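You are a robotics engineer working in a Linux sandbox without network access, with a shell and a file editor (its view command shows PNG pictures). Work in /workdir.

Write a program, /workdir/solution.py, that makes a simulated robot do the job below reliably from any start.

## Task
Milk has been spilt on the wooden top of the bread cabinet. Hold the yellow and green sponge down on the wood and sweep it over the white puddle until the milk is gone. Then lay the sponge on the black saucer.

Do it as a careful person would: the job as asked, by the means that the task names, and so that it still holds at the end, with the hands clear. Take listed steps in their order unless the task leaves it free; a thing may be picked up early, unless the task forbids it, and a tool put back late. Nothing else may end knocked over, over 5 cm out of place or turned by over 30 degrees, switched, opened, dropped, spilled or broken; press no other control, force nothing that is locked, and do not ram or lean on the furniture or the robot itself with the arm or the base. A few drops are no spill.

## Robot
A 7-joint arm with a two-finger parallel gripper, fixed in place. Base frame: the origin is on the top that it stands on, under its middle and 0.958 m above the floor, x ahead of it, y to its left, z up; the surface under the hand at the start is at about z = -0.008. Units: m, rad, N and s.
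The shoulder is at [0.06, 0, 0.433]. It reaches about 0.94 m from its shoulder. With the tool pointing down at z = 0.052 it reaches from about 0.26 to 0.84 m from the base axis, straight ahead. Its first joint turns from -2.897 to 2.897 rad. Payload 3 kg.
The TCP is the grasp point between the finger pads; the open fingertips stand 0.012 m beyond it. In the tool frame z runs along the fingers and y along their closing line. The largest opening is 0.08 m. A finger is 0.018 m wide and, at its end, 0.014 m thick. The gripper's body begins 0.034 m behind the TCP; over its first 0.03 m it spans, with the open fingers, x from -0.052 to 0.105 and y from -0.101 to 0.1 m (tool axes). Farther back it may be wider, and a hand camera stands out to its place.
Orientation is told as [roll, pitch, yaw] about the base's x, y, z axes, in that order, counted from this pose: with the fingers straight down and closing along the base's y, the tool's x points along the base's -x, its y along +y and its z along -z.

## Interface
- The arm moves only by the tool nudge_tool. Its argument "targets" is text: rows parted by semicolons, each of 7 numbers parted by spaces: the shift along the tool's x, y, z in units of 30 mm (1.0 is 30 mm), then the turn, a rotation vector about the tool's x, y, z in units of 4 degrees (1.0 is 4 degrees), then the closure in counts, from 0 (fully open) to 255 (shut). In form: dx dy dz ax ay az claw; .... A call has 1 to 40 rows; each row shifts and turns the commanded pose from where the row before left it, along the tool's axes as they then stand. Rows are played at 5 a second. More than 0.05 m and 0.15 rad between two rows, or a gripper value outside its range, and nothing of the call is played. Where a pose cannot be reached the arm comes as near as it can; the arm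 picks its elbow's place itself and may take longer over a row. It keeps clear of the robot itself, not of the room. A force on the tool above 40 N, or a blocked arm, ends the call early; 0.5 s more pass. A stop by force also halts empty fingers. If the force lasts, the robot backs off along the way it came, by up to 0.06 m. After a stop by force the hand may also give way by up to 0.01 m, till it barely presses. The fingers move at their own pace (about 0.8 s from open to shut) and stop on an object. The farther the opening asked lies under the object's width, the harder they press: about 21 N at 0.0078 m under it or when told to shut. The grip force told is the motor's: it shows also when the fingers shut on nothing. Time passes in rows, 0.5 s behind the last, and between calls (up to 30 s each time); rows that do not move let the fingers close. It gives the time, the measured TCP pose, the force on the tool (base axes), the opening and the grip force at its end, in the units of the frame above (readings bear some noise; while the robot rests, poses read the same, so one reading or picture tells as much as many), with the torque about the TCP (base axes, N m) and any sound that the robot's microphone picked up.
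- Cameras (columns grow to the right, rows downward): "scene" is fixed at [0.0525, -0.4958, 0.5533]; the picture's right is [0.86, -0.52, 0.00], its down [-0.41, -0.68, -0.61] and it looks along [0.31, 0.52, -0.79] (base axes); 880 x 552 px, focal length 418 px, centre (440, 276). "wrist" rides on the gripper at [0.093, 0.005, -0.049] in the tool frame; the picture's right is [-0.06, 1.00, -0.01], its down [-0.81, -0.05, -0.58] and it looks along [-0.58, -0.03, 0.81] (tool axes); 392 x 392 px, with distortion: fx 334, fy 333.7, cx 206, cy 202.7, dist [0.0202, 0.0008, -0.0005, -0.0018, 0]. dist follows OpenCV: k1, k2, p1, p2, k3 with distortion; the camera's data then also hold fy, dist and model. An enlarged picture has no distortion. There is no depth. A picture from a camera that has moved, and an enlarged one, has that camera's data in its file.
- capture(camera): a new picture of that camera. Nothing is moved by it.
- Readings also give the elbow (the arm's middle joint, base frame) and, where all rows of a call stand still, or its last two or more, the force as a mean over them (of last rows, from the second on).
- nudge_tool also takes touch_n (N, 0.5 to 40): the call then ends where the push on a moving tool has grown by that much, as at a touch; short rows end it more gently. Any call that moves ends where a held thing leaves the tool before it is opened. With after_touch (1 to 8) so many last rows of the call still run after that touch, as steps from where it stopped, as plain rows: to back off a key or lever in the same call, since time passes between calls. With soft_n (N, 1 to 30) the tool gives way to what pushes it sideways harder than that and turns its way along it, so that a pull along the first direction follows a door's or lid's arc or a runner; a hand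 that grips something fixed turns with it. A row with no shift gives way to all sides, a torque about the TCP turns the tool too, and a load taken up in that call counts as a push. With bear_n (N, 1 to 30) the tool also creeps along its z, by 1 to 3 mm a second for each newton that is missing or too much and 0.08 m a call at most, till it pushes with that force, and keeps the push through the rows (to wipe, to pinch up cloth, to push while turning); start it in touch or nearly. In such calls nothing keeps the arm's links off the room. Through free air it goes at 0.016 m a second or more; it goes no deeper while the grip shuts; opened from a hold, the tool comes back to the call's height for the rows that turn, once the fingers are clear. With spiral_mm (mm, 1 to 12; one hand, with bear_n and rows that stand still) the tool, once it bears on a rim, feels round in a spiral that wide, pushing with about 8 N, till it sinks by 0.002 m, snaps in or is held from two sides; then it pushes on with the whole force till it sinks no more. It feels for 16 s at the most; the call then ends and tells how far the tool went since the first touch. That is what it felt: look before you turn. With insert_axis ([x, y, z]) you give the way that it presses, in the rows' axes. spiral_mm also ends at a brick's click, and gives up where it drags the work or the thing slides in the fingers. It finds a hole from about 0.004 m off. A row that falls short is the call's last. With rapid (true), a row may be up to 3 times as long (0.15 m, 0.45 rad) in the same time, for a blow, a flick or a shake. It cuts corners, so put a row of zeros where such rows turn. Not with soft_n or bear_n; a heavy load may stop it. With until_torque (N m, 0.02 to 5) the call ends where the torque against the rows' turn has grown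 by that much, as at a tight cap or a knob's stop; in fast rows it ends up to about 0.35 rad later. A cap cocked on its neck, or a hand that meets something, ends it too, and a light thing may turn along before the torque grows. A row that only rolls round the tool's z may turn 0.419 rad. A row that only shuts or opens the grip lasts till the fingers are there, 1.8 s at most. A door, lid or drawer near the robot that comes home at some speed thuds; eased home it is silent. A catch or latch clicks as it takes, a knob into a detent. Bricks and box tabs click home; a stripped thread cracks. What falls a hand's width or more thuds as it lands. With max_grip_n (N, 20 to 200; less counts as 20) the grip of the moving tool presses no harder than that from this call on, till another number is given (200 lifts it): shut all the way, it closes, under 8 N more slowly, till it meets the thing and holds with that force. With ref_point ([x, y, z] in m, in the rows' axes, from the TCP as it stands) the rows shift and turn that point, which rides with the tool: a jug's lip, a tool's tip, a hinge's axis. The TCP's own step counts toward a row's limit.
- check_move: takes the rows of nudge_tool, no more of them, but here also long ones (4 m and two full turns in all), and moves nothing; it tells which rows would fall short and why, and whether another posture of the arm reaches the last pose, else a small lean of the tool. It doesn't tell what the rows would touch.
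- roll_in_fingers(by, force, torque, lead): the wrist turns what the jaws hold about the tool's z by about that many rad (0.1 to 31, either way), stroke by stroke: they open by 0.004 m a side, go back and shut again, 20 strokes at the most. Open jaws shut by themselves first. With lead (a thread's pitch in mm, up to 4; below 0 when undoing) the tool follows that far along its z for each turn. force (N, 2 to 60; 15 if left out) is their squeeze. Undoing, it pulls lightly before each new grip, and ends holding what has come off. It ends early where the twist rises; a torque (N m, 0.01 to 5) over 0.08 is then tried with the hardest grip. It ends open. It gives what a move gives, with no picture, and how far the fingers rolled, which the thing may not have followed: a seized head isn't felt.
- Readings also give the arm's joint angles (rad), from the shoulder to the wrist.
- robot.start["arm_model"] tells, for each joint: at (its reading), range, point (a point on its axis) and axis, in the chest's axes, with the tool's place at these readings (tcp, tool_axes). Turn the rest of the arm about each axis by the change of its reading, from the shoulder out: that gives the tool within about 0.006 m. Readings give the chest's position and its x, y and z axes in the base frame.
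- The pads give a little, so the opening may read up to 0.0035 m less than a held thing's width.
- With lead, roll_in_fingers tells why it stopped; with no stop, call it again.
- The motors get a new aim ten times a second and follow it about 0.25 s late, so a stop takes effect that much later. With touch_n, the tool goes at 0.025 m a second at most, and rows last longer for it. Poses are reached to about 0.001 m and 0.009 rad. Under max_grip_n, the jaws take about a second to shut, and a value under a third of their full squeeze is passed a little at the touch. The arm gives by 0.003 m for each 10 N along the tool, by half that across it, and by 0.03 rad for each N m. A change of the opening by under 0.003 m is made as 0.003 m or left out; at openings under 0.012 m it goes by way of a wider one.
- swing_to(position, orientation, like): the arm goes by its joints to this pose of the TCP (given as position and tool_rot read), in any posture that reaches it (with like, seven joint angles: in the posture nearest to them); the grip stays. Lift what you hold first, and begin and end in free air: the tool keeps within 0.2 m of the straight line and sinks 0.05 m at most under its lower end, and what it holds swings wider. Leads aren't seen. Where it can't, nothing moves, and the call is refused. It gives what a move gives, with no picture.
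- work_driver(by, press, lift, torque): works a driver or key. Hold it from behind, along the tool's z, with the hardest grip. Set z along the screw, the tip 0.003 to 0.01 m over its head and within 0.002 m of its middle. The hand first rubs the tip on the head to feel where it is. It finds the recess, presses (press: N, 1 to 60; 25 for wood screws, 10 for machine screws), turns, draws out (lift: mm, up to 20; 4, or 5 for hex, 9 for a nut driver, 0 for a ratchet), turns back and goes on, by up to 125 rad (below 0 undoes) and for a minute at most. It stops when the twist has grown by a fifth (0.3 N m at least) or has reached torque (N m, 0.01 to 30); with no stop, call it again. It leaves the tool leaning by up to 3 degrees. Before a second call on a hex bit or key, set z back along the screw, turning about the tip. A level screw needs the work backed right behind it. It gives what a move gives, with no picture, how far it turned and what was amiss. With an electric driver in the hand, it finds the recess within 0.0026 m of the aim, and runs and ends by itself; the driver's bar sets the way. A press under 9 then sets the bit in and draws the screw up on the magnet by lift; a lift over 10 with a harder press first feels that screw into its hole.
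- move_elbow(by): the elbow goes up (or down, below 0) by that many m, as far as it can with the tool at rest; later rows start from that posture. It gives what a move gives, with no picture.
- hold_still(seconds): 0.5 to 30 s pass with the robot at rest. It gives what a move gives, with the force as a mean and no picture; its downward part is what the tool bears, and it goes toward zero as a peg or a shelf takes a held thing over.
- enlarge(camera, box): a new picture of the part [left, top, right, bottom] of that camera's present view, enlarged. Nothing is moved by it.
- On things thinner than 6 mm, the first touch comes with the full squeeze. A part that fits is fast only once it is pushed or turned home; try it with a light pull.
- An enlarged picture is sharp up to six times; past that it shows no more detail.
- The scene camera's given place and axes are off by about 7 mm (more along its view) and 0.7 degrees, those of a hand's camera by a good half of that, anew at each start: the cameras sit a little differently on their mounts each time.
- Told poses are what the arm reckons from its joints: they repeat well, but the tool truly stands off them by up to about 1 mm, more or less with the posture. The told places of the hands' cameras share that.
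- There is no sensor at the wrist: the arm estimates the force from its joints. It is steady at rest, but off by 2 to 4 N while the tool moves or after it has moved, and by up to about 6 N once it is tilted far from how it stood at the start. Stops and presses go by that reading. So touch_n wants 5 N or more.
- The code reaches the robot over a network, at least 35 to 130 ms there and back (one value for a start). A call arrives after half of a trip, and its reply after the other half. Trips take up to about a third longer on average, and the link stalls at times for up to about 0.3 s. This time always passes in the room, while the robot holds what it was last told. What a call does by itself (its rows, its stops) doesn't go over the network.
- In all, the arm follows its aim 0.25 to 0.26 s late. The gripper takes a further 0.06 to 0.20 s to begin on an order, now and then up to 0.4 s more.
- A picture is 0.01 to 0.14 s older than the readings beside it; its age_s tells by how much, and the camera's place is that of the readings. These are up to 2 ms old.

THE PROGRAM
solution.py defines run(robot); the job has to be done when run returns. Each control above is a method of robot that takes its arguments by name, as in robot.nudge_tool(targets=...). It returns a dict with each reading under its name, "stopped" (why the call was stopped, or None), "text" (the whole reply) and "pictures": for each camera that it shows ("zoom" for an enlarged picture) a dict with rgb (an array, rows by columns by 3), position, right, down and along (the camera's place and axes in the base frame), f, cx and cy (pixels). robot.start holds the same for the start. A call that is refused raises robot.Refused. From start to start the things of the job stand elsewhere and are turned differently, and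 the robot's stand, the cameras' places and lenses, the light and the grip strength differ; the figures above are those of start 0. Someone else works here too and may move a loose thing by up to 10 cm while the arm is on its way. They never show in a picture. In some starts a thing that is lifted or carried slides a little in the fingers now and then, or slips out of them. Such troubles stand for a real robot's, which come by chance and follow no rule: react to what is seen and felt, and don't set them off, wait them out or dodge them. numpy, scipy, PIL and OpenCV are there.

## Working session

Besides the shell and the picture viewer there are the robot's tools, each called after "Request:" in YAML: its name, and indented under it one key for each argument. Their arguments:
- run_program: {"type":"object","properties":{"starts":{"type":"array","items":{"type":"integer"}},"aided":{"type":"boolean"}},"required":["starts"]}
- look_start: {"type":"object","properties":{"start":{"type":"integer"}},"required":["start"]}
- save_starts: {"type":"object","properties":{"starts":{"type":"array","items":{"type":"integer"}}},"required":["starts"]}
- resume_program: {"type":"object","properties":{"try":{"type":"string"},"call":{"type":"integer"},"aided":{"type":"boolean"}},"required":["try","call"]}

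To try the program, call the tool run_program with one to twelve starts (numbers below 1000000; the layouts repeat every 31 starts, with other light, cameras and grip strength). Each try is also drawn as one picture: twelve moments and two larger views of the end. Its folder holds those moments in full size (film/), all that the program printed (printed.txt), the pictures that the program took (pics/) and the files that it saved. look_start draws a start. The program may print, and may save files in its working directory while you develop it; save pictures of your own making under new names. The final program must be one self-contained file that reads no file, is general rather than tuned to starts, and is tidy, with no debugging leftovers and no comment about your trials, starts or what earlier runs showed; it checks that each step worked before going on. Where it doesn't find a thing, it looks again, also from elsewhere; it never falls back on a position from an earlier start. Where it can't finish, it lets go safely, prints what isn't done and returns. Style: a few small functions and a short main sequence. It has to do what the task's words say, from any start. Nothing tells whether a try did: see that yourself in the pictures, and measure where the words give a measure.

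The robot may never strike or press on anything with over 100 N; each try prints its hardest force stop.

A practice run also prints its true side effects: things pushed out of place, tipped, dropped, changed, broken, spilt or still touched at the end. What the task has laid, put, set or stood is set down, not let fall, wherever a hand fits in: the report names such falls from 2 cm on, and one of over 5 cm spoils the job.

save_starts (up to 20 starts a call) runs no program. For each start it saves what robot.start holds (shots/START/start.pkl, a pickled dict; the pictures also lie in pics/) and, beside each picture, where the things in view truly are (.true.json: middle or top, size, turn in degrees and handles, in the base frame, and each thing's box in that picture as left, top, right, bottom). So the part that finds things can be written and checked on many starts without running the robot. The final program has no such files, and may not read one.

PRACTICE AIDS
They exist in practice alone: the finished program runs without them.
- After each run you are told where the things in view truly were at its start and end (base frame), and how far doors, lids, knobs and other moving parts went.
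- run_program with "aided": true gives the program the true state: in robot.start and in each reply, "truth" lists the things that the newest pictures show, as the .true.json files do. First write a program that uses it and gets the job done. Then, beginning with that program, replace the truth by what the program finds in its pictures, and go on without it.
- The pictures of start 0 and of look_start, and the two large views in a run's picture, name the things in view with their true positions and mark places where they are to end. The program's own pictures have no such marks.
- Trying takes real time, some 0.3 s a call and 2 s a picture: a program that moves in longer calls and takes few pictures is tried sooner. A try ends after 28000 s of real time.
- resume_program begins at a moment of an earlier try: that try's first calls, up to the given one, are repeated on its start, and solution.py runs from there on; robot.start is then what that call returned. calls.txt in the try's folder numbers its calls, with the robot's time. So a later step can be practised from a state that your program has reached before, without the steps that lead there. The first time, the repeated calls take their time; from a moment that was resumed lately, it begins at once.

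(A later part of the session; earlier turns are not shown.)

```bash
cd /workdir && cat dev/p3_task.py
```

```text
# ---------------------------------------------------------------- the job

WIPING, LAYING = "wiping up the milk", "laying the sponge on the saucer"
FINDERS = {"sponge": find_sponge, "saucer": find_saucer, "puddle": find_puddle}


def middle(thing):
    return thing.mean(0) if thing.ndim == 2 else thing[:2]


def glance(arm):
    """Note the wall and the things' rough places from the pictures of the start."""
    room = arm.room
    for name in ("scene", "wrist"):
        picture = Picture(arm.now["pictures"][name], arm.now, name == "wrist")
        room.note_wall(picture, arm.inside)
        for thing, find in FINDERS.items():
            if getattr(room, thing) is None:
                setattr(room, thing, find(picture, room.table, rough=True))


def hints(arm, name):
    """Places where a thing may lie: its last one, then what both cameras show as the hand looks round."""
    room, find = arm.room, FINDERS[name]
    last = getattr(room, name)
    azimuths = np.radians([0, -30, -60, -90, 30, 60, 90, 120, -120])
    spots = [SHOULDER[:2] + radius * heading(azimuth) for radius in (0.36, 0.55) for azimuth in azimuths]
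    if room.walls:
        normal, distance = room.wall()
        spots = [spot for spot in spots if spot @ normal < distance]
    if last is not None:
        yield last
        spots.insert(0, middle(last))
    for spot in spots:
        yield find(arm.look("scene"), room.table, rough=True)
        yield find(arm.view(spot, 0.3 if arm.holding else 0.38), room.table, rough=True)


def locate(arm, name, distance):
    """Find a thing, and give the wrist picture from that distance that confirms it where it was expected."""
    room, find, failed = arm.room, FINDERS[name], []
    for place in (middle(hint) for hint in hints(arm, name) if hint is not None):
        tries = 2
        while len(eyes := [eye for spot, eye in failed if length(spot - place) < 0.04]) < tries and len(failed) < 24:
            picture = arm.view(place, distance, eyes)
            found = find(picture, room.table)
            print('locate', name, place, '->', None if found is None else (middle(found) if name == 'puddle' else found), np.hstack(DBG['saucer']) if name == 'saucer' else '')  #DBG
            if found is not None and length(middle(found) - place) < 0.05:
                setattr(room, name, found)
                return picture
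            failed.append((place, picture.eye))
            found = find(picture, room.table, rough=True)
            if found is not None and length(middle(found) - place) < 0.15:
                place, tries = middle(found), 6
    raise Unfinished(f"the {name} was not found")


def measure_wall(arm):
    """Look at the wall's foot behind the things from close by, as the hand may have to work near it."""
    room, eyes = arm.room, []
    place = (2 * room.saucer + middle(room.puddle)) / 3
    while room.walls and len(eyes) < 2 and min(doubt for *_, doubt in room.walls) > 0.015:
        normal, distance = room.wall()
        foot = place + (distance - 0.04 - place @ normal) * normal
        eyes.append(arm.view(foot, 0.28, eyes, stance_at(foot, 0, np.arctan2(*normal[::-1]))[3]).eye)
        print('measured', distance, room.wall()[1], min(doubt for *_, doubt in room.walls))  #DBG


def on_saucer(room, sponge):
    return length(sponge[:2] - room.saucer) < SAUCER_RADIUS + 0.02


def grasps(room, sponge):
    """Ways down to a sponge, with the fingers across its width, and their costs.

    The fingers go a little to the camera's side of the middle, so that the sponge hides less of its view.
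    """
    flip, twist, slide, lean = grid([0, np.pi], [0, -0.08, 0.08], [0, 0.006, 0.012], [0, 0.06, 0.12]).T
    yaw = sponge[2] + flip + twist
    place = sponge[:2] - slide[:, None] * heading(yaw)
    options = np.stack([stance_at(place, room.table + height, yaw, lean) for height in (HOVER, 0.035, FINGERTIP)], 1)
    costs = 4 * np.abs(twist) + 40 * np.abs(slide - 0.006) + 5 * lean
    across = 0.048 * heading(yaw + np.pi / 2)
    to_saucer = np.minimum(length(place + across - room.saucer), length(place - across - room.saucer))
    free = (to_saucer > SAUCER_RADIUS + 0.01) | on_saucer(room, sponge)
    return options[free], costs[free]


def slides(room):
    """Tracks (x, y, direction) that take the sponge past the saucer to where it can be grasped, with their costs."""
    inward = np.arctan2(*(middle(room.puddle) - room.sponge[:2])[::-1])
    shifts = [[0, 0], *grid([0.03, 0.05], [-1.1, -0.55, 0, 0.55, 1.1]), *grid([0.08, 0.11, 0.15], [-0.35, 0, 0.35])]
    for (far, bearing), turn in itertools.product(shifts, np.linspace(-1.2, 1.2, 9)):
        track = room.sponge[:3] + np.linspace(0, [*far * heading(inward + bearing), turn], 5)
        to_saucer = length(track[:, :2] - room.saucer)
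        taking, _ = grasps(room, track[-1])
        if (far or abs(turn) > 0.5) and len(taking) and to_saucer.min() >= min(to_saucer[0], SAUCER_RADIUS + 0.06):
            spare = room.clearance(taking)[0].min(1).max()
            yield track, 5 * far + 0.6 * abs(turn) + 150 * max(0.025 - spare, 0)


def pinches(room, track):
    """Ways to hold an edge of the sponge along a track, one finger beside it and one in its top, and their costs."""
    side, flip, twist, lean = grid(np.arange(4) * np.pi / 2, [-1, 1], [0, -0.25, 0.25], np.arange(0, 0.75, 0.1)).T
    outward = track[:, 2:] + side
    reach = np.where(np.cos(2 * side) > 0, SPONGE_LENGTH, SPONGE_WIDTH) / 2 - 0.004
    places = track[:, None, :2] + reach[:, None] * heading(outward)
    stances = stance_at(places, room.table + PULL_HEIGHT, outward + twist + flip * np.pi / 2, lean).swapaxes(0, 1)
    options = np.hstack([stances[:, :1] + grid([0], [0], [0.025, -0.022], [0], [0]), stances])
    dip = np.sin(lean) * np.cos(outward[0] + twist - stances[:, 0, 0])  # of the outer finger below the inner one
    usable = (dip > -0.1) & (dip < 0.4)
    return options[usable], (lean + 2 * np.abs(twist) + 3 * np.abs(dip - 0.12))[usable]


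def pull_sponge(arm):
    """Pinch the sponge by an edge and draw it low over the wood to where the hand has room to take it."""
    room = arm.room
    ways = [(options, costs + cost) for track, cost in slides(room) for options, costs in [pinches(room, track)]]
    path = arm.approach(*map(np.concatenate, zip(*ways))) if ways else None
    if path is None:
        raise Unfinished("the hand has no room at the sponge")
    print('drag', path[2], path[-1])  #DBG
    arm.set_gap(EDGE_GAP)
    if not arm.to_height(0.01, 0.003, touch_n=12):
        arm.set_gap(PINCH_GAP)
        path[:, 2] = arm.now["position"][2] + 0.02
        arm.follow(path[2:], 0.01)
        arm.look('wrist')  #DBG
        arm.to_height(arm.height - 0.008)
    arm.set_gap(EDGE_GAP)
    free_hand(arm)
    (start, end), (before, after) = poses(path[[2, -1]])
    room.sponge[:2] = (end + after @ before.T @ np.r_[room.sponge[:2] - start[:2], 0])[:2]


def tip_sponge(arm):
    """Push a sponge that stands on its side over with one finger, toward the open wood."""
    room = arm.room
    place, way = room.sponge[:2], heading(room.sponge[2] + np.pi / 2)
    way *= np.copysign(1, way @ (middle(room.puddle) - place))
    flip, lean = grid([0, np.pi], [0, 0.15, 0.3, 0.45]).T
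    options = np.stack([stance_at(place + far * way, room.table + height, room.sponge[2] + flip, lean)
                        for far, height in ((0, 0.09), (0, HOVER), (0.06, HOVER))], 1)
    path = arm.approach(options, 4 * lean + 0.2 * np.abs(options[:, 0, 3] - arm.stance[3]))
    if path is None:
        raise Unfinished("the hand has no room at the sponge")
    print('topple', room.sponge)  #DBG
    arm.follow(path[1:], 0.005, touch_n=10)
    room.sponge[:2] += 0.045 * way


def hover_over_sponge(arm):
    """Line the open hand up over the sponge, correcting by the wrist picture; False if it isn't under it."""
    room = arm.room
    for _ in range(3):
        if room.sponge[3] < SPONGE_WIDTH:
            tip_sponge(arm)
            return False
        options, costs = grasps(room, room.sponge)
        if arm.approach(options, costs + 0.2 * np.abs(options[:, 0, 3] - arm.stance[3])) is None:
            pull_sponge(arm)
            return False
        picture, base = arm.look("wrist"), room.table + SAUCER_FLOOR * on_saucer(room, room.sponge)
        found = find_sponge(picture, base)
        print('hover', found)  #DBG
        if found is None:
            face = room.sponge[:2] + grid([-0.025, 0, 0.025], [-0.02, 0, 0.02]) @ frame(room.sponge[2])
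            return picture.shows(picture.lime > 0.2, face, base + SPONGE_HEIGHT - 0.004)
        change, room.sponge = found - room.sponge, found
        along, across = np.abs(frame(found[2]) @ change[:2])
        if along < 0.01 and across < 0.004 and abs(wrap(change[2], np.pi)) < 0.07 and not change[3]:
            return True
    return False


def free_hand(arm):
    """Lift the empty hand off the things and open it."""
    if arm.height < HOVER - 0.005:
        arm.to_height(HOVER + 0.015)
    if arm.gap < OPEN:
        arm.set_gap(OPEN)


def pick_up_sponge(arm):
    """Straddle the sponge, feel for the wood with the fingertips and grip just above it."""
    room = arm.room
    for _ in range(8):
        free_hand(arm)
        locate(arm, "sponge", 0.19)
        if not hover_over_sponge(arm):
            continue
        if arm.to_height(0.034, 0.004, touch_n=9):
            arm.to_height(-0.015, 0.0008, touch_n=9)
        print('touch', arm.height, arm.now['wrist_torque'])  #DBG
        tcp, axes = tool_pose(arm.now)
        if not on_saucer(room, room.sponge):
            if abs(tcp[2] - FINGERTIP) > TABLE_DOUBT:
                continue
            room.table = tcp[2] - FINGERTIP
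        arm.overhang = (tcp[:2] - room.sponge[:2]) @ axes[:2, 0]
        arm.to_height(max(GRIP_HEIGHT, arm.height + 0.005))
        arm.set_gap(GRIP_GAP)
        arm.to_height(HOVER)
        arm.check_grip()
        arm.look("wrist")
        print('overhang', arm.overhang, arm.horizon)  #DBG
        return
    raise Unfinished("the sponge could not be picked up")


def sweeps(arm, milk, yaw, lean, shift):
    """Lanes, side by side, along which the sponge's long edge passes over all the milk and back."""
    local = milk @ frame(yaw).T
    centre, half = (local.max(0) + local.min(0)) / 2, np.ptp(local, axis=0) / 2
    aside, stroke = max(half[0] - 0.025, 0.01), max(half[1] + 0.003, 0.04)
    corners = grid([0, -aside, aside], [-stroke, 0, stroke, 0, -stroke]) + [shift - arm.overhang, 0]
    return stance_at((centre + corners) @ frame(yaw), arm.room.table + GRIP_HEIGHT, yaw, lean)


def wipe(arm, milk):
    """Hold the sponge down on the wood and sweep it over the milk."""
    ways = grid(np.radians(np.arange(0, 360, 10)), [0, 0.05, 0.1, 0.15], [0, -0.015, 0.015])
    options = np.array([sweeps(arm, milk, *way) for way in ways])
    spin = options[:, 0, 3]
    costs = 0.2 * np.abs(spin) + 0.15 * np.abs(spin - arm.stance[3]) + np.abs(ways) @ [0, 10, 80]
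    track = poses(options.reshape(-1, 5))[0].reshape(len(ways), -1, 3)[..., :2]
    costs += 40 * np.maximum(SAUCER_RADIUS + 0.06 - length(track - arm.room.saucer).min(1), 0)
    path = arm.approach(np.hstack([options[:, :1] + [0, 0, HOVER - GRIP_HEIGHT, 0, 0], options]), costs)
    if path is None:
        raise Unfinished("the hand has no room at the milk")
    print('wipe', path[1], np.array([c.min() for c in arm.room.clearance(path)]))  #DBG
    arm.to_height(GRIP_HEIGHT + 0.012)
    arm.check_grip()
    if arm.to_height(0.004, 0.002, touch_n=5):
        raise Unfinished("no wood was felt under the sponge")
    for lane in np.split(path[1:], 3) * 2:
        lane[:, 2] = arm.now["position"][2]
        if not (arm.holding and arm.follow(lane, 0.012, bear_n=WIPE_FORCE)):
            break
    arm.to_height(HOVER)
    arm.check_grip()


def milk_left(arm):
    """The puddle's places that look clean from none of a few viewpoints; glare shifts between them."""
    doubtful, eyes = arm.room.puddle, []
    while len(doubtful) and len(eyes) < 4:
        picture = arm.view(middle(doubtful), 0.23, eyes)
        doubtful = doubtful[~looks_clean(picture, arm.room.table, doubtful)]
        eyes.append(picture.eye)
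        print('doubtful', len(doubtful))  #DBG
    return doubtful


def carry_over(arm, centre):
    """Bring the held sponge over a place, as level and as near to it as there is room for; True on arrival."""
    offsets = np.vstack([[0, 0], grid([0.008, 0.016], np.radians(np.arange(0, 360, 45)))])
    yaw, lean, index = grid(np.radians(np.arange(0, 360, 15)), np.linspace(0, 0.7, 11), range(len(offsets))).T
    off, bearing = offsets[index.astype(int)].T
    place = centre + off[:, None] * heading(bearing) - arm.overhang * heading(yaw)
    stances = np.stack([stance_at(place, arm.room.table + height, yaw, lean)
                        for height in (0.13, HOVER + 0.005, 0.028 + 0.025 * lean)], 1)
    costs = 4 * lean + 50 * off + 0.2 * np.abs(stances[:, 0, 3] - arm.stance[3])
    return any(arm.approach(options, costs) is not None for options in (stances, stances[:, 1:]))


def let_go(arm):
    """Lower the sponge until it rests, open the hand and lift it away."""
    arm.to_height(HOVER + 0.005, 0.005, touch_n=9)
    arm.check_grip()
    arm.to_height(FINGERTIP + 0.004, 0.002, touch_n=5)
    arm.check_grip()
    arm.set_gap(LOOSE_GAP)
    arm.to_height(arm.height + 0.008)
    arm.set_gap(OPEN)
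    arm.to_height(HOVER + 0.015)


def lay_on_saucer(arm):
    """Lay the held sponge on the saucer; True if it is then seen lying there."""
    room = arm.room
    for _ in range(3):
        locate(arm, "saucer", 0.27)
        if not carry_over(arm, room.saucer):
            raise Unfinished("the hand has no room at the saucer")
        below = find_saucer(arm.look("wrist"), room.table, rough=True)
        print('over', below, DBG['saucer'][0])  #DBG
        if below is not None and length(below - room.saucer) < 0.015:
            break
        print('moved')  #DBG
    let_go(arm)
    picture = locate(arm, "saucer", 0.22)
    room.sponge = find_sponge(picture, room.table + SAUCER_FLOOR, rough=True)
    print('laid', room.sponge, room.saucer)  #DBG
    return room.sponge is not None and length(room.sponge[:2] - room.saucer) < 0.028


def withdraw(arm):
    """Set down what is still held, and lift the hand well clear of the things."""
    room = arm.room
    with contextlib.suppress(Dropped):
        if arm.holding:
            if not carry_over(arm, room.saucer):
                carry_over(arm, middle(room.puddle))
            let_go(arm)
    free_hand(arm)
    shifts = grid([0, -0.2, 0.2], [0, -0.05, 0.05, 0.1], [0, -0.04], [0], [0])
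    options = arm.stance + [0, 0, 0.2 - arm.height, 0, 0] + shifts
    arm.approach(options[:, None], length(shifts * STANCE_SCALE))


def do_job(arm, to_do):
    """Work through the steps, striking each off once it is seen to be done."""
    room = arm.room
    glance(arm)
    room.note_clutter(locate(arm, "puddle", 0.36))
    print('clutter', len(arm.room.clutter), cKDTree(arm.room.clutter).query(middle(arm.room.puddle))[0])  #DBG
    locate(arm, "saucer", 0.28)
    measure_wall(arm)
    milk, wipes = room.puddle, 0
    for _ in range(16):
        try:
            arm.check_grip()
            if not arm.holding:
                pick_up_sponge(arm)
            if len(milk) and wipes < 5:
                wipe(arm, milk)
                milk, wipes = milk_left(arm), wipes + 1
                if not len(milk):
                    to_do.remove(WIPING)
            elif lay_on_saucer(arm):
                to_do.remove(LAYING)
                return
        except Dropped:
            print('dropped', arm.now['position'])  #DBG
            room.sponge[:2] = arm.now["position"][:2]
            free_hand(arm)


def run(robot):
    np.set_printoptions(precision=3, suppress=True, linewidth=200)  #DBG
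    arm, to_do = Arm(robot), [WIPING, LAYING]
    try:
        do_job(arm, to_do)
    except (Unfinished, robot.Refused) as trouble:
        print(f"Stopped: {trouble}.")
    with contextlib.suppress(robot.Refused):
        withdraw(arm)
    print(f"Not done: {' and '.join(to_do)}." if to_do else "Done: the milk is gone, the sponge is on the saucer.")
```

```bash
cd /workdir && cat runs/042_start941921/log.txt | cut -c1-260; ls runs/042_start941921 runs/042_start941921/pics | head -100
```

```text
   route [-1.109  0.459  0.21   1.109  0.   ] [-1.126  0.336  0.248  1.329  0.   ] firm 0.122 0.029 0.029 loose 1.000 True
  t2 4 {} [-1.125  0.336  0.249  1.329 -0.003] F [2.7, -0.8, 0.1] g 0.08 0.1 q [-1.1 -0.3 -0.1  2.9 -0.   0.5 -1.3]  []
   wall [0.731 0.682] 0.4329190139005912 2
locate puddle [ 0.322 -0.282] -> [ 0.309 -0.264] 
clutter 0 inf
   route [-1.125  0.336  0.249  1.329 -0.003] [0.253 0.254 0.182 1.451 0.372] firm 0.029 0.026 0.028 loose 1.000 True
  t6 14 {} [0.255 0.253 0.182 1.45  0.373] F [0.8, -1.5, 0.0] g 0.08 0.1 q [-0.2 -0.1  0.5  2.9  0.1  0.6 -1.5]  []
   wall [0.731 0.682] 0.42985030825187887 3
locate saucer [0.234 0.136] -> [0.22  0.152] [0.804 0.22  0.152 0.848 0.974 0.79 ]
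   route [0.255 0.253 0.182 1.45  0.373] [0.332 0.317 0.188 0.537 0.063] firm 0.028 0.024 0.024 loose 1.000 True
  t9 9 {} [0.33  0.317 0.188 0.537 0.06 ] F [1.0, -0.3, -1.4] g 0.08 0.1 q [-0.2 -0.1  0.6  2.9  0.1  0.3 -0.6]  []
   wall [0.731 0.682] 0.436976315696763 4
measured 0.42985030825187887 0.436976315696763 0.011136450015767912
   route [0.33  0.317 0.188 0.537 0.06 ] [-1.797  0.241  0.109  0.776  0.359] firm 0.024 0.023 0.032 loose 1.000 True
  t14 18 {} [-1.801  0.241  0.112  0.775  0.357] F [5.3, 0.1, 0.2] g 0.08 0.1 q [-1.4  0.2 -0.3  2.9  0.3  0.4 -0.9]  []
   wall [0.731 0.682] 0.436976315696763 4
locate sponge [ 0.025 -0.226] -> [ 0.02  -0.215  1.922  0.06 ] 
   no approach 54 0
   route [-1.801  0.241  0.112  0.775  0.357] [-1.671  0.255  0.07  -1.12   0.1  ] firm 0.030 0.019 0.019 loose 1.000 True
   straighten t17 [-1.801  0.234  0.     2.922  0.     0.342 -0.775] [-1.759, 0.234, -0.033, 2.922, 0.007, 0.34, -0.775] None
  t20 9 {} [-1.739  0.247  0.092 -0.154  0.233] F [1.7, 0.6, -0.4] g 0.08 0.0 q [-1.6  0.3 -0.   2.9  0.4  0.1 -0.1]  []
   straighten t21 [-1.739  0.33   0.     2.949  0.     0.095  0.154] [-1.717, 0.33, -0.009, 2.948, 0.026, 0.096, 0.136] None
  t23 9 {} [-1.67   0.255  0.07  -1.128  0.102] F [2.6, 0.0, -2.1] g 0.08 0.1 q [-1.8  0.5  0.2  2.9  0.5 -0.2  0.8]  []
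drag [-1.671  0.255  0.045 -1.12   0.1  ] [-1.629  0.283  0.045 -1.162  0.1  ]
  gap 0.036 0.0357 0.0 [1.6, -0.6, -2.1]
  t31 21 {'touch_n': 12} [-1.669  0.256  0.025 -1.13   0.111] F [0.9, -1.6, 7.1] g 0.0359 0.3 q [-1.8  0.7  0.2  2.8  0.4 -0.3  0.8] stopped in row 19: the force on the tool changed by as much as was asked; the commanded pose now lies on the row's line, as far
  gap 0.008 0.009 4.7 [-0.3, -0.4, 7.7]
  t35 6 {} [-1.631  0.283  0.043 -1.161  0.095] F [2.3, 1.3, -1.0] g 0.0084 2.8 q [-1.7  0.6  0.2  2.8  0.5 -0.2  0.8]  []
  t36 1 {} [-1.629  0.284  0.035 -1.161  0.1  ] F [0.6, -1.9, 0.8] g 0.0084 2.1 q [-1.7  0.6  0.2  2.8  0.5 -0.2  0.8]  []
  gap 0.036 0.0363 0.0 [0.6, -1.6, 0.3]
  t40 3 {} [-1.629  0.283  0.075 -1.163  0.094] F [2.0, -0.3, -2.6] g 0.0363 0.0 q [-1.7  0.5  0.1  2.9  0.5 -0.1  0.8]  []
  gap 0.08 0.0796 0.1 [2.0, -0.3, -2.7]
   route [-1.629  0.283  0.074 -1.162  0.096] [-1.586  0.261  0.116 -1.056  0.207] firm 0.039 0.018 0.018 loose 1.000 True
   straighten t45 [-1.629  0.45   0.     2.894  0.    -0.107  1.162] [-1.639, 0.45, 0.016, 2.896, 0.031, -0.108, 1.136] None
  t46 2 {} [-1.588  0.261  0.115 -1.054  0.204] F [1.4, -1.4, -1.1] g 0.0796 0.0 q [-1.6  0.2  0.   3.  -0.   0.2  1.1]  []
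   wall [0.731 0.682] 0.436976315696763 4
locate sponge [ 0.029 -0.244] -> [ 0.024 -0.241  1.93   0.06 ] 
   route [-1.588  0.261  0.115 -1.054  0.204] [-1.718  0.244  0.06   0.506  0.06 ] firm 0.018 0.012 0.012 loose 1.000 True
  t49 7 {} [-1.652  0.271  0.089 -0.273  0.183] F [1.0, 0.6, -1.9] g 0.0796 0.0 q [-1.7  0.4  0.   2.9 -0.3  0.1  0.5]  []
   straighten t50 [-1.652  0.359  0.     2.909  0.     0.057  0.273] [-1.655, 0.36, 0.002, 2.908, -0.009, 0.058, 0.281] None
  t52 8 {} [-1.72   0.244  0.06   0.504  0.064] F [2.3, -2.8, 0.7] g 0.0796 0.0 q [-1.6  0.6 -0.2  3.  -0.3 -0.3 -0.3]  []
hover [ 0.02  -0.222  1.932  0.06 ]
   no approach 54 0
   route [-1.72   0.244  0.06   0.504  0.064] [-1.67   0.262  0.07  -1.11   0.1  ] firm 0.013 0.013 0.025 loose 1.000 True
   straighten t56 [-1.72   0.547  0.     2.973  0.    -0.315 -0.504] [-1.695, 0.548, -0.037, 2.972, -0.061, -0.314, -0.452] None
  t58 8 {} [-1.704  0.262  0.07  -0.3    0.078] F [1.7, -1.4, -0.3] g 0.0796 0.0 q [-1.8  0.5  0.1  2.9  0.2 -0.2  0.1]  []
  t60 8 {} [-1.67   0.261  0.07  -1.114  0.099] F [1.5, -1.3, -1.1] g 0.0796 0.0 q [-1.8  0.5  0.2  2.9  0.6 -0.2  0.6]  []
drag [-1.67   0.262  0.045 -1.11   0.1  ] [-1.627  0.289  0.045 -1.153  0.1  ]
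  gap 0.036 0.0365 0.0 [1.5, -1.3, -1.1]
  t68 21 {'touch_n': 12} [-1.667  0.263  0.029 -1.113  0.101] F [3.1, 1.3, 7.9] g 0.0357 0.7 q [-1.8  0.7  0.2  2.8  0.6 -0.3  0.6] stopped in row 19: the force on the tool changed by as much as was asked; the commanded pose now lies on the row's line, as far 
  gap 0.008 0.0086 2.8 [0.8, -0.1, 6.3]
  t72 6 {} [-1.662  0.266  0.049 -1.12   0.101] F [1.1, 1.1, -1.6] g 0.008 0.1 q [-1.8  0.6  0.2  2.9  0.6 -0.2  0.6] stopped in row 4: the held thing left the tool; the commanded pose is now the measured one []
  t73 1 {} [-1.661  0.266  0.041 -1.119  0.101] F [1.0, 0.0, -0.7] g 0.008 0.0 q [-1.8  0.6  0.2  2.8  0.6 -0.2  0.6]  []
  gap 0.036 0.0359 0.1 [1.0, -0.1, -0.7]
  t77 3 {} [-1.662  0.266  0.075 -1.118  0.101] F [1.0, -0.4, -2.7] g 0.0359 0.2 q [-1.7  0.5  0.2  2.9  0.6 -0.1  0.6]  []
  gap 0.08 0.08 0.1 [1.0, -0.3, -2.6]
   route [-1.661  0.266  0.075 -1.119  0.101] [-1.626  0.262  0.106 -1.134  0.222] firm 0.025 0.024 0.026 loose 1.000 True
   straighten t81 [-1.661  0.448  0.     2.936  0.    -0.141  1.119] [-1.695, 0.452, 0.108, 2.927, 0.298, -0.141, 0.894] None
  t82 2 {} [-1.624  0.262  0.105 -1.133  0.219] F [3.0, 1.2, -1.4] g 0.08 0.0 q [-1.4  0.3 -0.1  2.9  0.3  0.2  0.9]  []
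   wall [0.731 0.682] 0.436976315696763 4
locate sponge [ 0.029 -0.251] -> [ 0.017 -0.233  1.984  0.06 ] 
   route [-1.624  0.262  0.105 -1.133  0.219] [-1.755  0.237  0.06   0.597  0.12 ] firm 0.025 0.012 0.012 loose 1.000 True
   straighten t84 [-1.624  0.272  0.     2.938  0.     0.151  1.133] [-1.564, 0.272, -0.033, 2.937, 0.084, 0.15, 1.079] None
  t86 8 {} [-1.689  0.25   0.083 -0.283  0.169] F [3.7, -1.1, -0.9] g 0.08 0.0 q [-1.7  0.4 -0.   3.  -0.2 -0.   0.5]  []
  t89 8 {} [-1.754  0.237  0.06   0.597  0.126] F [5.2, -0.9, -2.0] g 0.08 0.0 q [-1.6  0.5 -0.3  2.9 -0.6 -0.2 -0.1]  []
hover [ 0.013 -0.216  1.982  0.06 ]
   no approach 54 0
   route [-1.754  0.237  0.06   0.597  0.126] [-1.69   0.255  0.07  -1.041  0.1  ] firm 0.013 0.013 0.020 loose 1.000 True
   straighten t92 [-1.754  0.524  0.     2.967  0.    -0.223 -0.597] [-1.735, 0.525, -0.033, 2.965, -0.065, -0.225, -0.541] None
  t95 8 {} [-1.709  0.255  0.071 -0.208  0.078] F [2.5, -0.7, -0.5] g 0.08 0.0 q [-1.8  0.5  0.1  3.   0.3 -0.2  0. ]  []
   straighten t96 [-1.709  0.481  0.     2.965  0.    -0.226  0.208] [-1.7, 0.482, 0.005, 2.962, 0.035, -0.223, 0.187] None
  t98 8 {} [-1.688  0.255  0.07  -1.047  0.095] F [1.1, -0.3, -0.6] g 0.08 0.1 q [-1.8  0.5  0.2  2.9  0.4 -0.2  0.8]  []
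drag [-1.69   0.255  0.045 -1.041  0.1  ] [-1.646  0.283  0.045 -1.084  0.1  ]
  gap 0.036 0.0359 0.1 [1.1, -0.3, -0.6]
  t106 21 {'touch_n': 12} [-1.688  0.255  0.03  -1.048  0.098] F [2.9, -0.7, 6.6] g 0.0361 0.2 q [-1.8  0.7  0.2  2.9  0.3 -0.3  0.8] stopped in row 18: the force on the tool changed by as much as was asked; the commanded pose now lies on the row's line, as fa
  gap 0.008 0.0082 2.9 [2.2, -0.9, 5.3]
  t110 6 {} [-1.686  0.255  0.046 -1.05   0.098] F [2.3, -1.1, -3.3] g 0.0076 0.1 q [-1.8  0.6  0.2  2.9  0.4 -0.3  0.8] stopped in row 3: the held thing left the tool; the commanded pose is now the measured one []
  t111 1 {} [-1.685  0.255  0.038 -1.05   0.098] F [4.5, -0.3, -1.7] g 0.0076 0.2 q [-1.8  0.6  0.2  2.9  0.3 -0.3  0.8]  []
  gap 0.036 0.0357 0.1 [4.3, -0.3, -1.6]
  t115 3 {} [-1.687  0.255  0.075 -1.047  0.096] F [2.0, 1.2, -0.5] g 0.0357 0.0 q [-1.8  0.5  0.2  3.   0.4 -0.2  0.8]  []
  gap 0.08 0.08 0.0 [2.0, 1.2, -0.3]
   route [-1.687  0.255  0.075 -1.048  0.098] [-1.591  0.269  0.114 -0.991  0.294] firm 0.016 0.016 0.043 loose 1.000 True
   straighten t119 [-1.687  0.449  0.     2.964  0.    -0.174  1.048] [-1.751, 0.457, 0.159, 2.951, 0.374, -0.176, 0.764] None
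  t121 3 {} [-1.593  0.269  0.114 -0.992  0.298] F [2.1, -1.7, -2.1] g 0.08 0.1 q [-1.3  0.3 -0.2  2.9  0.2  0.3  0.8]  []
   wall [0.731 0.682] 0.436976315696763 4
locate sponge [ 0.022 -0.244] -> [ 0.023 -0.24   1.959  0.06 ] 
   route [-1.593  0.269  0.114 -0.992  0.298] [-1.722  0.242  0.06   0.54   0.06 ] firm 0.043 0.011 0.011 loose 1.000 True
  t123 7 {} [-1.661  0.26   0.081 -0.234  0.178] F [1.4, -0.9, -0.5] g 0.08 0.1 q [-1.6  0.4  0.   2.9  0.1 -0.   0.1]  []
  t125 7 {} [-1.723  0.242  0.06   0.538  0.057] F [1.7, 0.5, -0.3] g 0.08 0.0 q [-1.6  0.6 -0.1  3.  -0.2 -0.3 -0.4]  []
hover [ 0.019 -0.22   1.956  0.06 ]
   no approach 54 0
   route [-1.723  0.242  0.06   0.538  0.057] [-1.671  0.259  0.07  -1.085  0.1  ] firm 0.011 0.011 0.023 loose 1.000 True
  t130 8 {} [-1.686  0.271  0.071 -0.256  0.104] F [1.5, -1.6, 0.3] g 0.08 0.1 q [-1.7  0.5  0.   2.9  0.1 -0.1  0.2]  []
  t132 8 {} [-1.673  0.259  0.069 -1.079  0.095] F [0.0, -3.1, 0.0] g 0.08 0.1 q [-1.8  0.5  0.2  2.9  0.5 -0.2  0.7]  []
drag [-1.671  0.259  0.045 -1.085  0.1  ] [-1.629  0.287  0.045 -1.128  0.1  ]
  gap 0.036 0.0359 0.1 [0.3, -3.1, -0.3]
  t139 20 {'touch_n': 12} [-1.673  0.259  0.03  -1.077  0.096] F [1.9, -2.3, 7.2] g 0.0361 0.8 q [-1.8  0.7  0.2  2.8  0.4 -0.3  0.7] stopped in row 17: the force on the tool changed by as much as was asked; the commanded pose now lies on the row's line, as fa
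  gap 0.008 0.0078 3.2 [0.2, -0.3, 7.1]
  t144 6 {} [-1.626  0.287  0.05  -1.128  0.103] F [1.3, -0.3, 0.4] g 0.0069 0.0 q [-1.7  0.6  0.2  2.8  0.5 -0.2  0.7]  []
  t145 1 {} [-1.628  0.287  0.042 -1.126  0.101] F [1.4, -0.2, -0.8] g 0.0069 0.2 q [-1.7  0.6  0.2  2.8  0.5 -0.2  0.7]  []
  gap 0.036 0.0359 0.1 [1.4, -0.2, -0.8]
  t149 3 {} [-1.626  0.286  0.075 -1.128  0.101] F [2.5, 0.6, -1.2] g 0.0359 0.1 q [-1.6  0.5  0.1  2.9  0.5 -0.1  0.7]  []
  gap 0.08 0.08 0.1 [2.5, 0.6, -1.2]
   route [-1.626  0.286  0.075 -1.128  0.101] [-1.616  0.276  0.108 -1.221  0.364] firm 0.042 0.042 0.066 loose 1.000 True
   straighten t154 [-1.626  0.446  0.     2.885  0.    -0.088  1.128] [-1.625, 0.449, 0.017, 2.883, 0.073, -0.089, 1.073] None
  t155 3 {} [-1.617  0.276  0.108 -1.216  0.368] F [2.7, 0.9, -3.8] g 0.08 0.1 q [-1.6  0.3 -0.   2.8  0.   0.4  1.2]  []
   wall [0.731 0.682] 0.436976315696763 4
locate sponge [ 0.028 -0.248] -> [ 0.015 -0.231  2.027  0.06 ] 
   route [-1.617  0.276  0.108 -1.216  0.368] [-1.763  0.236  0.06   0.648  0.12 ] firm 0.066 0.012 0.012 loose 1.000 True
  t158 9 {} [-1.685  0.257  0.085 -0.309  0.241] F [1.5, -1.2, -0.4] g 0.08 0.1 q [-1.8  0.4  0.   2.9 -0.2  0.1  0.5]  []
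  t160 9 {} [-1.761  0.235  0.06   0.647  0.124] F [1.3, -0.2, -0.2] g 0.08 0.0 q [-1.6  0.6 -0.3  2.9 -0.6 -0.2 -0.2]  []
hover [ 0.011 -0.213  2.024  0.06 ]
   no approach 54 0
   route [-1.761  0.235  0.06   0.647  0.124] [-1.695  0.252  0.07  -0.993  0.1  ] firm 0.012 0.012 0.017 loose 1.000 True
   straighten t164 [-1.761  0.525  0.     2.973  0.    -0.232 -0.647] [-1.703, 0.529, -0.089, 2.972, -0.159, -0.239, -0.517] None
  t167 8 {} [-1.726  0.259  0.074 -0.141  0.106] F [2.3, 0.7, -1.3] g 0.08 0.0 q [-1.8  0.5  0.1  2.9  0.2 -0.2  0. ]  []
  t169 8 {} [-1.693  0.252  0.07  -0.993  0.105] F [4.2, 0.0, -1.2] g 0.08 0.1 q [-1.8  0.5  0.2  2.9  0.5 -0.2  0.6]  []
drag [-1.695  0.252  0.045 -0.993  0.1  ] [-1.651  0.28   0.045 -1.038  0.1  ]
  gap 0.036 0.0359 0.1 [4.2, -0.4, -0.4]
  t176 20 {'touch_n': 12} [-1.694  0.254  0.028 -0.993  0.108] F [0.9, -0.2, 6.4] g 0.0361 0.1 q [-1.8  0.7  0.2  2.8  0.5 -0.3  0.6] stopped in row 18: the force on the tool changed by as much as was asked; the commanded pose now lies on the row's line, as fa
  gap 0.008 0.0078 3.4 [2.0, 0.8, 6.7]
  t181 6 {} [-1.65   0.279  0.048 -1.037  0.1  ] F [1.2, 1.1, -0.1] g 0.0071 0.1 q [-1.7  0.6  0.2  2.8  0.5 -0.2  0.6]  []
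  t182 1 {} [-1.65   0.279  0.04  -1.036  0.104] F [2.0, -0.3, 0.1] g 0.0071 0.1 q [-1.7  0.6  0.2  2.8  0.5 -0.2  0.6]  []
  gap 0.036 0.0361 0.2 [2.1, -0.4, 0.1]
  t186 3 {} [-1.648  0.279  0.075 -1.04   0.102] F [0.6, 0.2, -0.7] g 0.0361 0.1 q [-1.6  0.5  0.1  2.9  0.6 -0.1  0.6]  []
  gap 0.08 0.0798 0.1 [0.5, -0.1, -0.7]
   route [-1.65   0.279  0.075 -1.038  0.102] [-1.656  0.264  0.118 -0.933  0.323] firm 0.036 0.036 0.042 loose 1.000 True
   straighten t191 [-1.65   0.443  0.     2.903  0.    -0.104  1.038] [-1.642, 0.445, 0.014, 2.901, 0.075, -0.103, 0.983] None
  t192 3 {} [-1.656  0.263  0.119 -0.932  0.321] F [3.3, -0.7, -0.6] g 0.0798 0.1 q [-1.7  0.2  0.   2.9 -0.   0.4  0.9]  []
   wall [0.731 0.682] 0.436976315696763 4
locate sponge [ 0.02  -0.242] -> [ 0.01  -0.223  2.096  0.06 ] 
   route [-1.656  0.263  0.119 -0.932  0.321] [-1.794  0.228  0.06   0.828  0.12 ] firm 0.041 0.008 0.008 loose 1.000 True
  t195 8 {} [-1.756  0.246  0.085 -0.078  0.234] F [2.4, 0.7, 0.0] g 0.0798 0.1 q [-1.8  0.4  0.   2.9 -0.2  0.1  0.2]  []
  t197 9 {} [-1.795  0.229  0.06   0.829  0.127] F [1.8, -2.3, -0.2] g 0.0798 0.0 q [-1.6  0.6 -0.3  3.  -0.6 -0.3 -0.3]  []
hover [ 0.002 -0.206  2.097  0.06 ]
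   no approach 54 0
   route [-1.795  0.229  0.06   0.829  0.127] [-1.727  0.244  0.07  -0.889  0.2  ] firm 0.009 0.009 0.025 loose 1.000 True
   straighten t201 [-1.795  0.528  0.     2.986  0.    -0.246 -0.829] [-1.782, 0.531, -0.014, 2.986, -0.012, -0.248, -0.815] None
  t203 8 {} [-1.749  0.237  0.075 -0.002  0.255] F [3.9, 0.2, -2.5] g 0.0798 0.1 q [-1.7  0.4  0.   2.9  0.3  0.1 -0.2]  []
   straighten t205 [-1.749  0.408  0.     2.937  0.     0.051  0.002] [-1.756, 0.408, 0.009, 2.937, 0.024, 0.052, -0.023] None
  t207 9 {} [-1.726  0.244  0.07  -0.892  0.196] F [0.9, 0.0, -1.2] g 0.0798 0.1 q [-1.7  0.5  0.1  2.9  0.4 -0.   0.6]  []
drag [-1.727  0.244  0.045 -0.889  0.2  ] [-1.653  0.29   0.045 -0.962  0.2  ]
  gap 0.036 0.0357 0.1 [0.8, 0.0, -1.1]
  t214 20 {'touch_n': 12} [-1.726  0.246  0.028 -0.891  0.197] F [3.2, 1.2, 6.7] g 0.0357 1.4 q [-1.8  0.6  0.1  2.8  0.4 -0.2  0.6] stopped in row 18: the force on the tool changed by as much as was asked; the commanded pose now lies on the row's line, as far
  gap 0.008 0.0078 1.9 [1.4, -2.5, 5.9]
  t219 8 {} [-1.654  0.289  0.048 -0.957  0.205] F [1.4, 0.1, -1.4] g 0.0073 0.0 q [-1.6  0.5  0.   2.8  0.5  0.   0.6]  []
  t220 1 {} [-1.654  0.289  0.04  -0.961  0.202] F [0.9, -0.1, -0.6] g 0.0073 0.0 q [-1.6  0.6  0.   2.8  0.5  0.   0.6]  []
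  gap 0.036 0.0363 0.0 [0.8, -0.2, -0.7]
  t224 3 {} [-1.656  0.289  0.075 -0.955  0.204] F [1.7, -0.5, -2.3] g 0.0363 0.1 q [-1.5  0.4 -0.   2.8  0.4  0.1  0.6]  []
  gap 0.08 0.08 0.0 [1.7, -0.5, -2.3]
   route [-1.656  0.289  0.075 -0.955  0.204] [-1.654  0.264  0.111 -1.057  0.163] firm 0.061 0.015 0.015 loose 1.000 True
   straighten t229 [-1.656  0.429  0.     2.826  0.     0.091  0.955] [-1.644, 0.429, 0.0, 2.826, 0.052, 0.091, 0.916] None
  t230 2 {} [-1.657  0.264  0.111 -1.055  0.161] F [0.3, -2.8, -2.4] g 0.08 0.0 q [-1.6  0.3 -0.   3.   0.1  0.1  1. ]  []
   wall [0.731 0.682] 0.436976315696763 4
locate sponge [ 0.015 -0.254] -> [ 0.005 -0.219  2.182  0.06 ] 
   route [-1.657  0.264  0.111 -1.055  0.161] [-1.818  0.226  0.06   0.939  0.12 ] firm 0.015 0.007 0.007 loose 1.000 True
  t233 9 {} [-1.745  0.264  0.082 -0.076  0.157] F [3.1, -0.7, -0.9] g 0.08 0.1 q [-1.8  0.4 -0.   2.9 -0.3 -0.   0.3]  []
   straighten t234 [-1.745  0.396  0.     2.927  0.    -0.024  0.076] [-1.749, 0.398, 0.009, 2.927, 0.017, -0.028, 0.066] None
  t237 10 {} [-1.818  0.226  0.06   0.946  0.127] F [2.6, -0.9, -0.7] g 0.08 0.0 q [-1.7  0.5 -0.2  3.  -0.4 -0.3 -0.6]  []
hover [-0.008 -0.198  2.179  0.06 ]
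   no approach 54 0
   route [-1.818  0.226  0.06   0.946  0.127] [-1.761  0.236  0.07  -0.773  0.2  ] firm 0.007 0.007 0.019 loose 1.000 True
   straighten t240 [-1.818  0.531  0.     2.992  0.    -0.255 -0.946] [-1.763, 0.531, -0.082, 2.99, -0.143, -0.253, -0.826] None
  t243 8 {} [-1.81   0.254  0.072  0.091  0.303] F [1.9, 1.1, -2.6] g 0.08 0.1 q [-1.6  0.4 -0.1  2.9  0.3  0.2 -0.3]  []
   straighten t244 [-1.81   0.421  0.     2.861  0.     0.162 -0.091] [-1.792, 0.421, -0.009, 2.861, 0.023, 0.161, -0.108] None
  t246 8 {} [-1.763  0.236  0.07  -0.776  0.206] F [2.9, -0.2, -0.2] g 0.08 0.1 q [-1.7  0.4  0.1  2.9  0.4 -0.   0.5]  []
drag [-1.761  0.236  0.045 -0.773  0.2  ] [-1.683  0.282  0.045 -0.851  0.2  ]
  gap 0.036 0.0361 0.1 [3.0, -0.1, -0.2]
  t253 21 {'touch_n': 12} [-1.761  0.237  0.028 -0.777  0.205] F [4.2, 0.6, 7.3] g 0.0361 0.8 q [-1.8  0.6  0.1  2.9  0.4 -0.2  0.5] stopped in row 18: the force on the tool changed by as much as was asked; the commanded pose now lies on the row's line, as far
  gap 0.008 0.008 2.7 [2.5, -1.1, 6.2]
  t259 8 {} [-1.682  0.281  0.048 -0.852  0.201] F [0.4, 2.9, -1.0] g 0.0071 0.1 q [-1.6  0.5  0.   2.8  0.4  0.   0.5]  []
  t260 1 {} [-1.68   0.282  0.04  -0.855  0.2  ] F [1.6, 0.5, 0.5] g 0.0071 0.1 q [-1.6  0.6  0.1  2.8  0.4 -0.   0.5]  []
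  gap 0.036 0.0361 0.0 [1.0, -0.1, 1.2]
  t264 3 {} [-1.682  0.282  0.075 -0.853  0.199] F [0.6, -0.4, -2.8] g 0.0361 0.0 q [-1.5  0.4 -0.   2.8  0.4  0.1  0.5]  []
  gap 0.08 0.0796 0.1 [0.6, -0.4, -2.7]
   route [-1.681  0.282  0.075 -0.853  0.199] [-1.706  0.267  0.103 -0.863  0.275] firm 0.054 0.042 0.042 loose 1.000 True
   straighten t268 [-1.681  0.426  0.     2.849  0.     0.066  0.853] [-1.677, 0.426, 0.003, 2.848, 0.038, 0.066, 0.824] None
  t269 1 {} [-1.705  0.267  0.103 -0.861  0.268] F [3.2, 0.8, -1.8] g 0.0796 0.0 q [-1.7  0.3  0.   2.9 -0.   0.2  0.9]  []
   wall [0.731 0.682] 0.436976315696763 4
locate sponge [ 0.005 -0.247] -> [-0.006 -0.212  2.286  0.06 ] 
   no approach 54 0
   route [-1.705  0.267  0.103 -0.861  0.268] [-1.729  0.246  0.07  -0.697  0.2  ] firm 0.040 0.026 0.026 loose 1.000 True
  t272 2 {} [-1.73   0.246  0.07  -0.7    0.203] F [3.5, -1.0, -0.5] g 0.0796 0.0 q [-1.7  0.4 -0.   2.9 -0.1 -0.   0.7]  []
drag [-1.729  0.246  0.045 -0.697  0.2  ] [-1.68   0.273  0.045 -0.746  0.2  ]
  gap 0.036 0.0361 0.0 [3.5, -1.0, -0.5]
  t280 21 {'touch_n': 12} [-1.728  0.247  0.023 -0.709  0.212] F [0.9, 0.5, 8.5] g 0.0363 0.4 q [-1.7  0.7 -0.   2.8 -0.  -0.1  0.8] stopped in row 20: the force on the tool changed by as much as was asked; the commanded pose now lies on the row's line, as far
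  gap 0.008 0.0078 2.2 [1.2, -0.5, 9.0]
  t285 6 {} [-1.678  0.272  0.04  -0.743  0.196] F [1.5, 0.8, -1.2] g 0.0076 1.7 q [-1.7  0.6  0.   2.8 -0.  -0.1  0.8]  []
  t286 1 {} [-1.678  0.273  0.034 -0.745  0.198] F [2.1, 0.4, 1.1] g 0.0076 1.2 q [-1.7  0.6 -0.   2.8 -0.  -0.1  0.8]  []
  gap 0.036 0.0363 0.1 [2.8, -1.1, 0.0]
  t290 3 {} [-1.678  0.272  0.075 -0.745  0.198] F [3.6, -0.6, -1.6] g 0.0363 0.1 q [-1.7  0.4 -0.   2.9 -0.   0.   0.8]  []
  gap 0.08 0.08 0.0 [3.6, -0.5, -1.4]
Stopped: the sponge could not be picked up.
   route [-1.678  0.272  0.075 -0.745  0.198] [-1.678  0.322  0.2   -0.745  0.198] firm 0.045 0.042 0.057 loose 1.000 True
  t295 4 {} [-1.678  0.322  0.201 -0.744  0.2  ] F [3.7, 0.4, -0.6] g 0.08 0.2 q [-1.7 -0.  -0.   2.8 -0.   0.6  0.7]  []
Not done: wiping up the milk and laying the sponge on the saucer.
runs/042_start941921:
calls.txt
film
film.png
log.txt
looks.txt
pics
printed.txt
solution.py

runs/042_start941921/pics:
000_scene.json
000_scene.png
000_wrist.json
000_wrist.png
003_wrist.json
003_wrist.png
007_wrist.json
007_wrist.png
010_wrist.json
010_wrist.png
014_wrist.json
014_wrist.png
029_wrist.json
029_wrist.png
041_wrist.json
041_wrist.png
047_wrist.json
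047_wrist.png
061_wrist.json
061_wrist.png
073_wrist.json
073_wrist.png
079_wrist.json
079_wrist.png
095_wrist.json
095_wrist.png
107_wrist.json
107_wrist.png
111_wrist.json
111_wrist.png
124_wrist.json
124_wrist.png
135_wrist.json
135_wrist.png
140_wrist.json
140_wrist.png
153_wrist.json
153_wrist.png
164_wrist.json
164_wrist.png
168_wrist.json
168_wrist.png
182_wrist.json
182_wrist.png
193_wrist.json
193_wrist.png
198_wrist.json
198_wrist.png
212_wrist.json
212_wrist.png
223_wrist.json
223_wrist.png
233_wrist.json
233_wrist.png
```

```bash
cd /workdir && cat runs/042_start941921/printed.txt | tail -30 | cut -c1-300; cd runs/042_start941921/pics && python3 /workdir/dev/sheet.py 2>&1 | head -3; cd /workdir; cat dev/sheet.py; P=runs/042_start941921/pics; python3 dev/sheet.py 3 4 $P/014_wrist.png $P/029_wrist.png $P/041_wrist.png $P/047_wrist.png $P/061_wrist.png $P/073_wrist.png $P/079_wrist.png $P/095_wrist.png $P/107_wrist.png $P/111_wrist.png $P/223_wrist.png $P/233_wrist.png
```

```text
Stopped: the sponge could not be picked up.
Not done: wiping up the milk and laying the sponge on the saucer.
Traceback (most recent call last):
  File "/workdir/dev/sheet.py", line 3, in <module>
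    h=int(sys.argv[1]);W=int(sys.argv[2]);rows=[[]];w=0
import sys,glob,cv2,numpy as np,os
# usage: sheet.py height width files...
h=int(sys.argv[1]);W=int(sys.argv[2]);rows=[[]];w=0
for f in sys.argv[3:]:
    im=cv2.imread(f); im=cv2.resize(im,(int(im.shape[1]*h/im.shape[0]),h),interpolation=cv2.INTER_AREA)
    parts=f.split('/'); lab=(parts[1].split('start')[-1]+':' if parts[0]=='runs' else '')+os.path.basename(f)[:-4]
    cv2.putText(im,lab,(3,14),0,0.45,(0,0,255),1)
    if w+im.shape[1]>W: rows.append([]);w=0
    rows[-1].append(im);w+=im.shape[1]
rows=[np.hstack(r) for r in rows];W=max(r.shape[1] for r in rows)
cv2.imwrite('dev/t.png',np.vstack([np.pad(r,((0,0),(0,W-r.shape[1]),(0,0))) for r in rows]))
```

```bash
cd /workdir; P=runs/042_start941921/pics; python3 dev/sheet.py 392 1600 $P/014_wrist.png $P/029_wrist.png $P/041_wrist.png $P/047_wrist.png $P/061_wrist.png $P/073_wrist.png $P/079_wrist.png $P/095_wrist.png $P/107_wrist.png $P/111_wrist.png $P/223_wrist.png $P/233_wrist.png
```

```text
(no output)
```

View /workdir/dev/t.png

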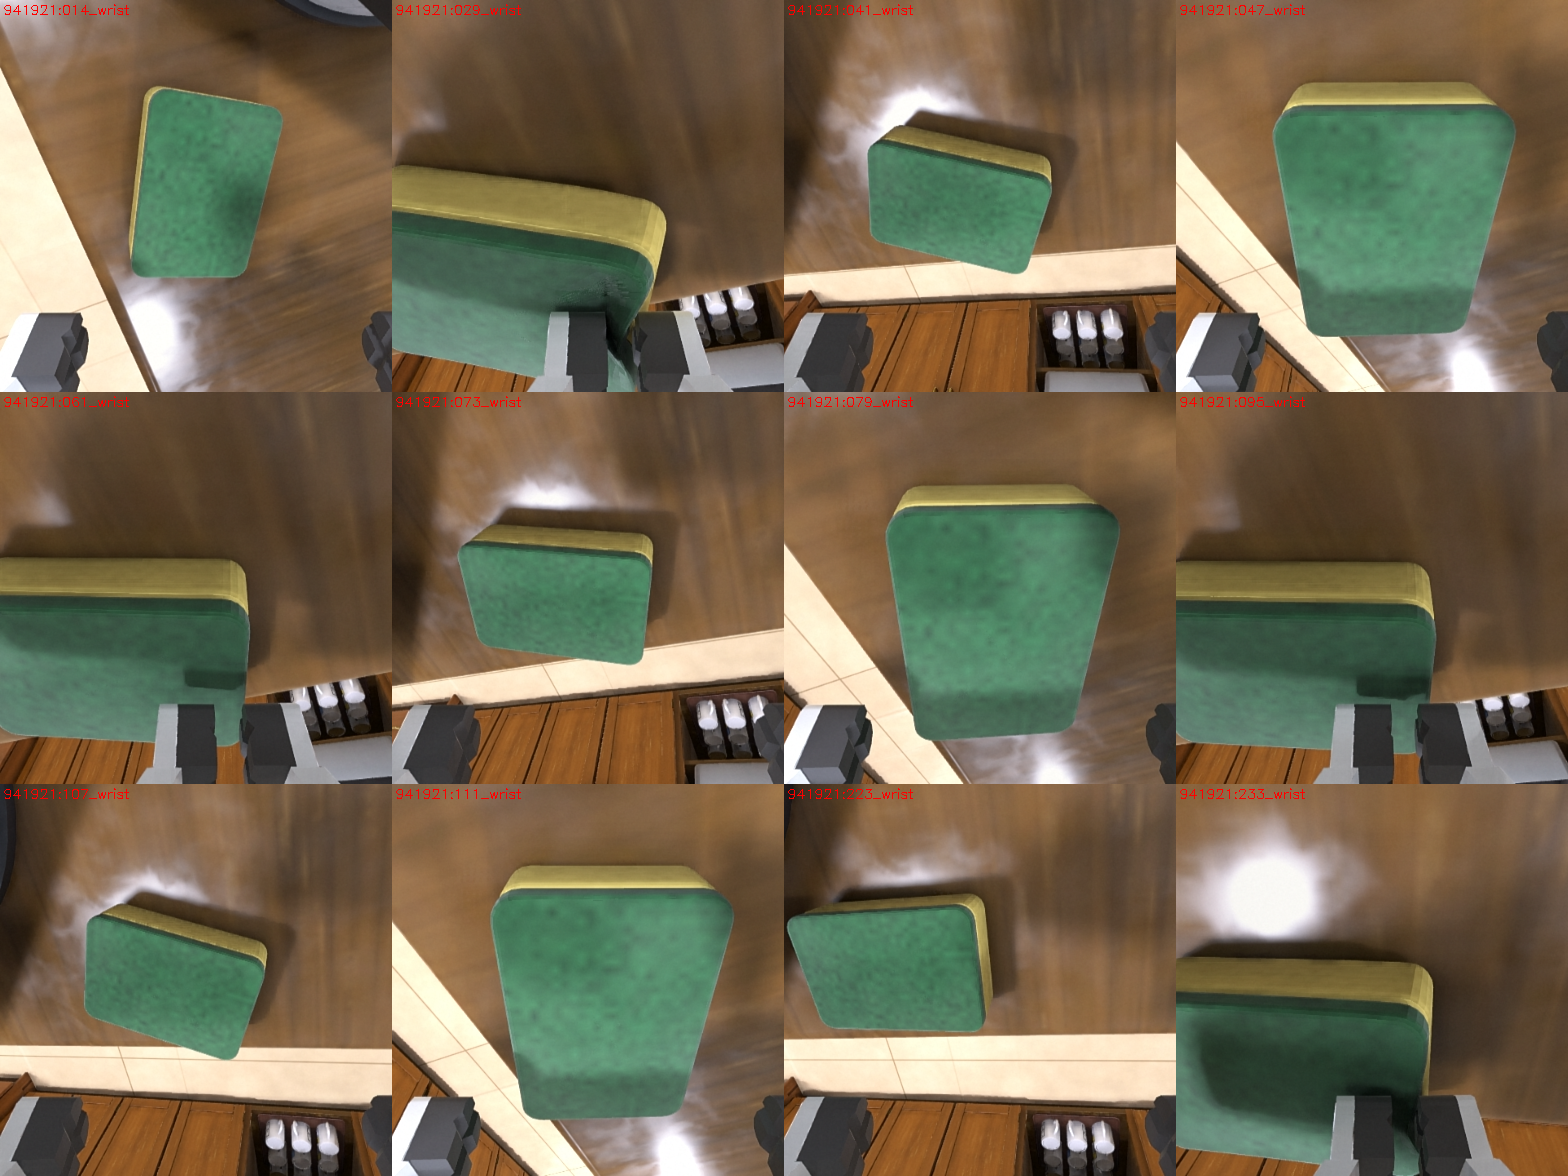

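Request:
save_starts:
  starts: [941921,486371,109,462055,626775]

```text
shots/941921: start.pkl, pics/000_scene.true.json, pics/000_wrist.true.json
shots/486371: start.pkl, pics/000_scene.true.json, pics/000_wrist.true.json
shots/109: start.pkl, pics/000_scene.true.json, pics/000_wrist.true.json
shots/462055: start.pkl, pics/000_scene.true.json, pics/000_wrist.true.json
shots/626775: start.pkl, pics/000_scene.true.json, pics/000_wrist.true.json
```

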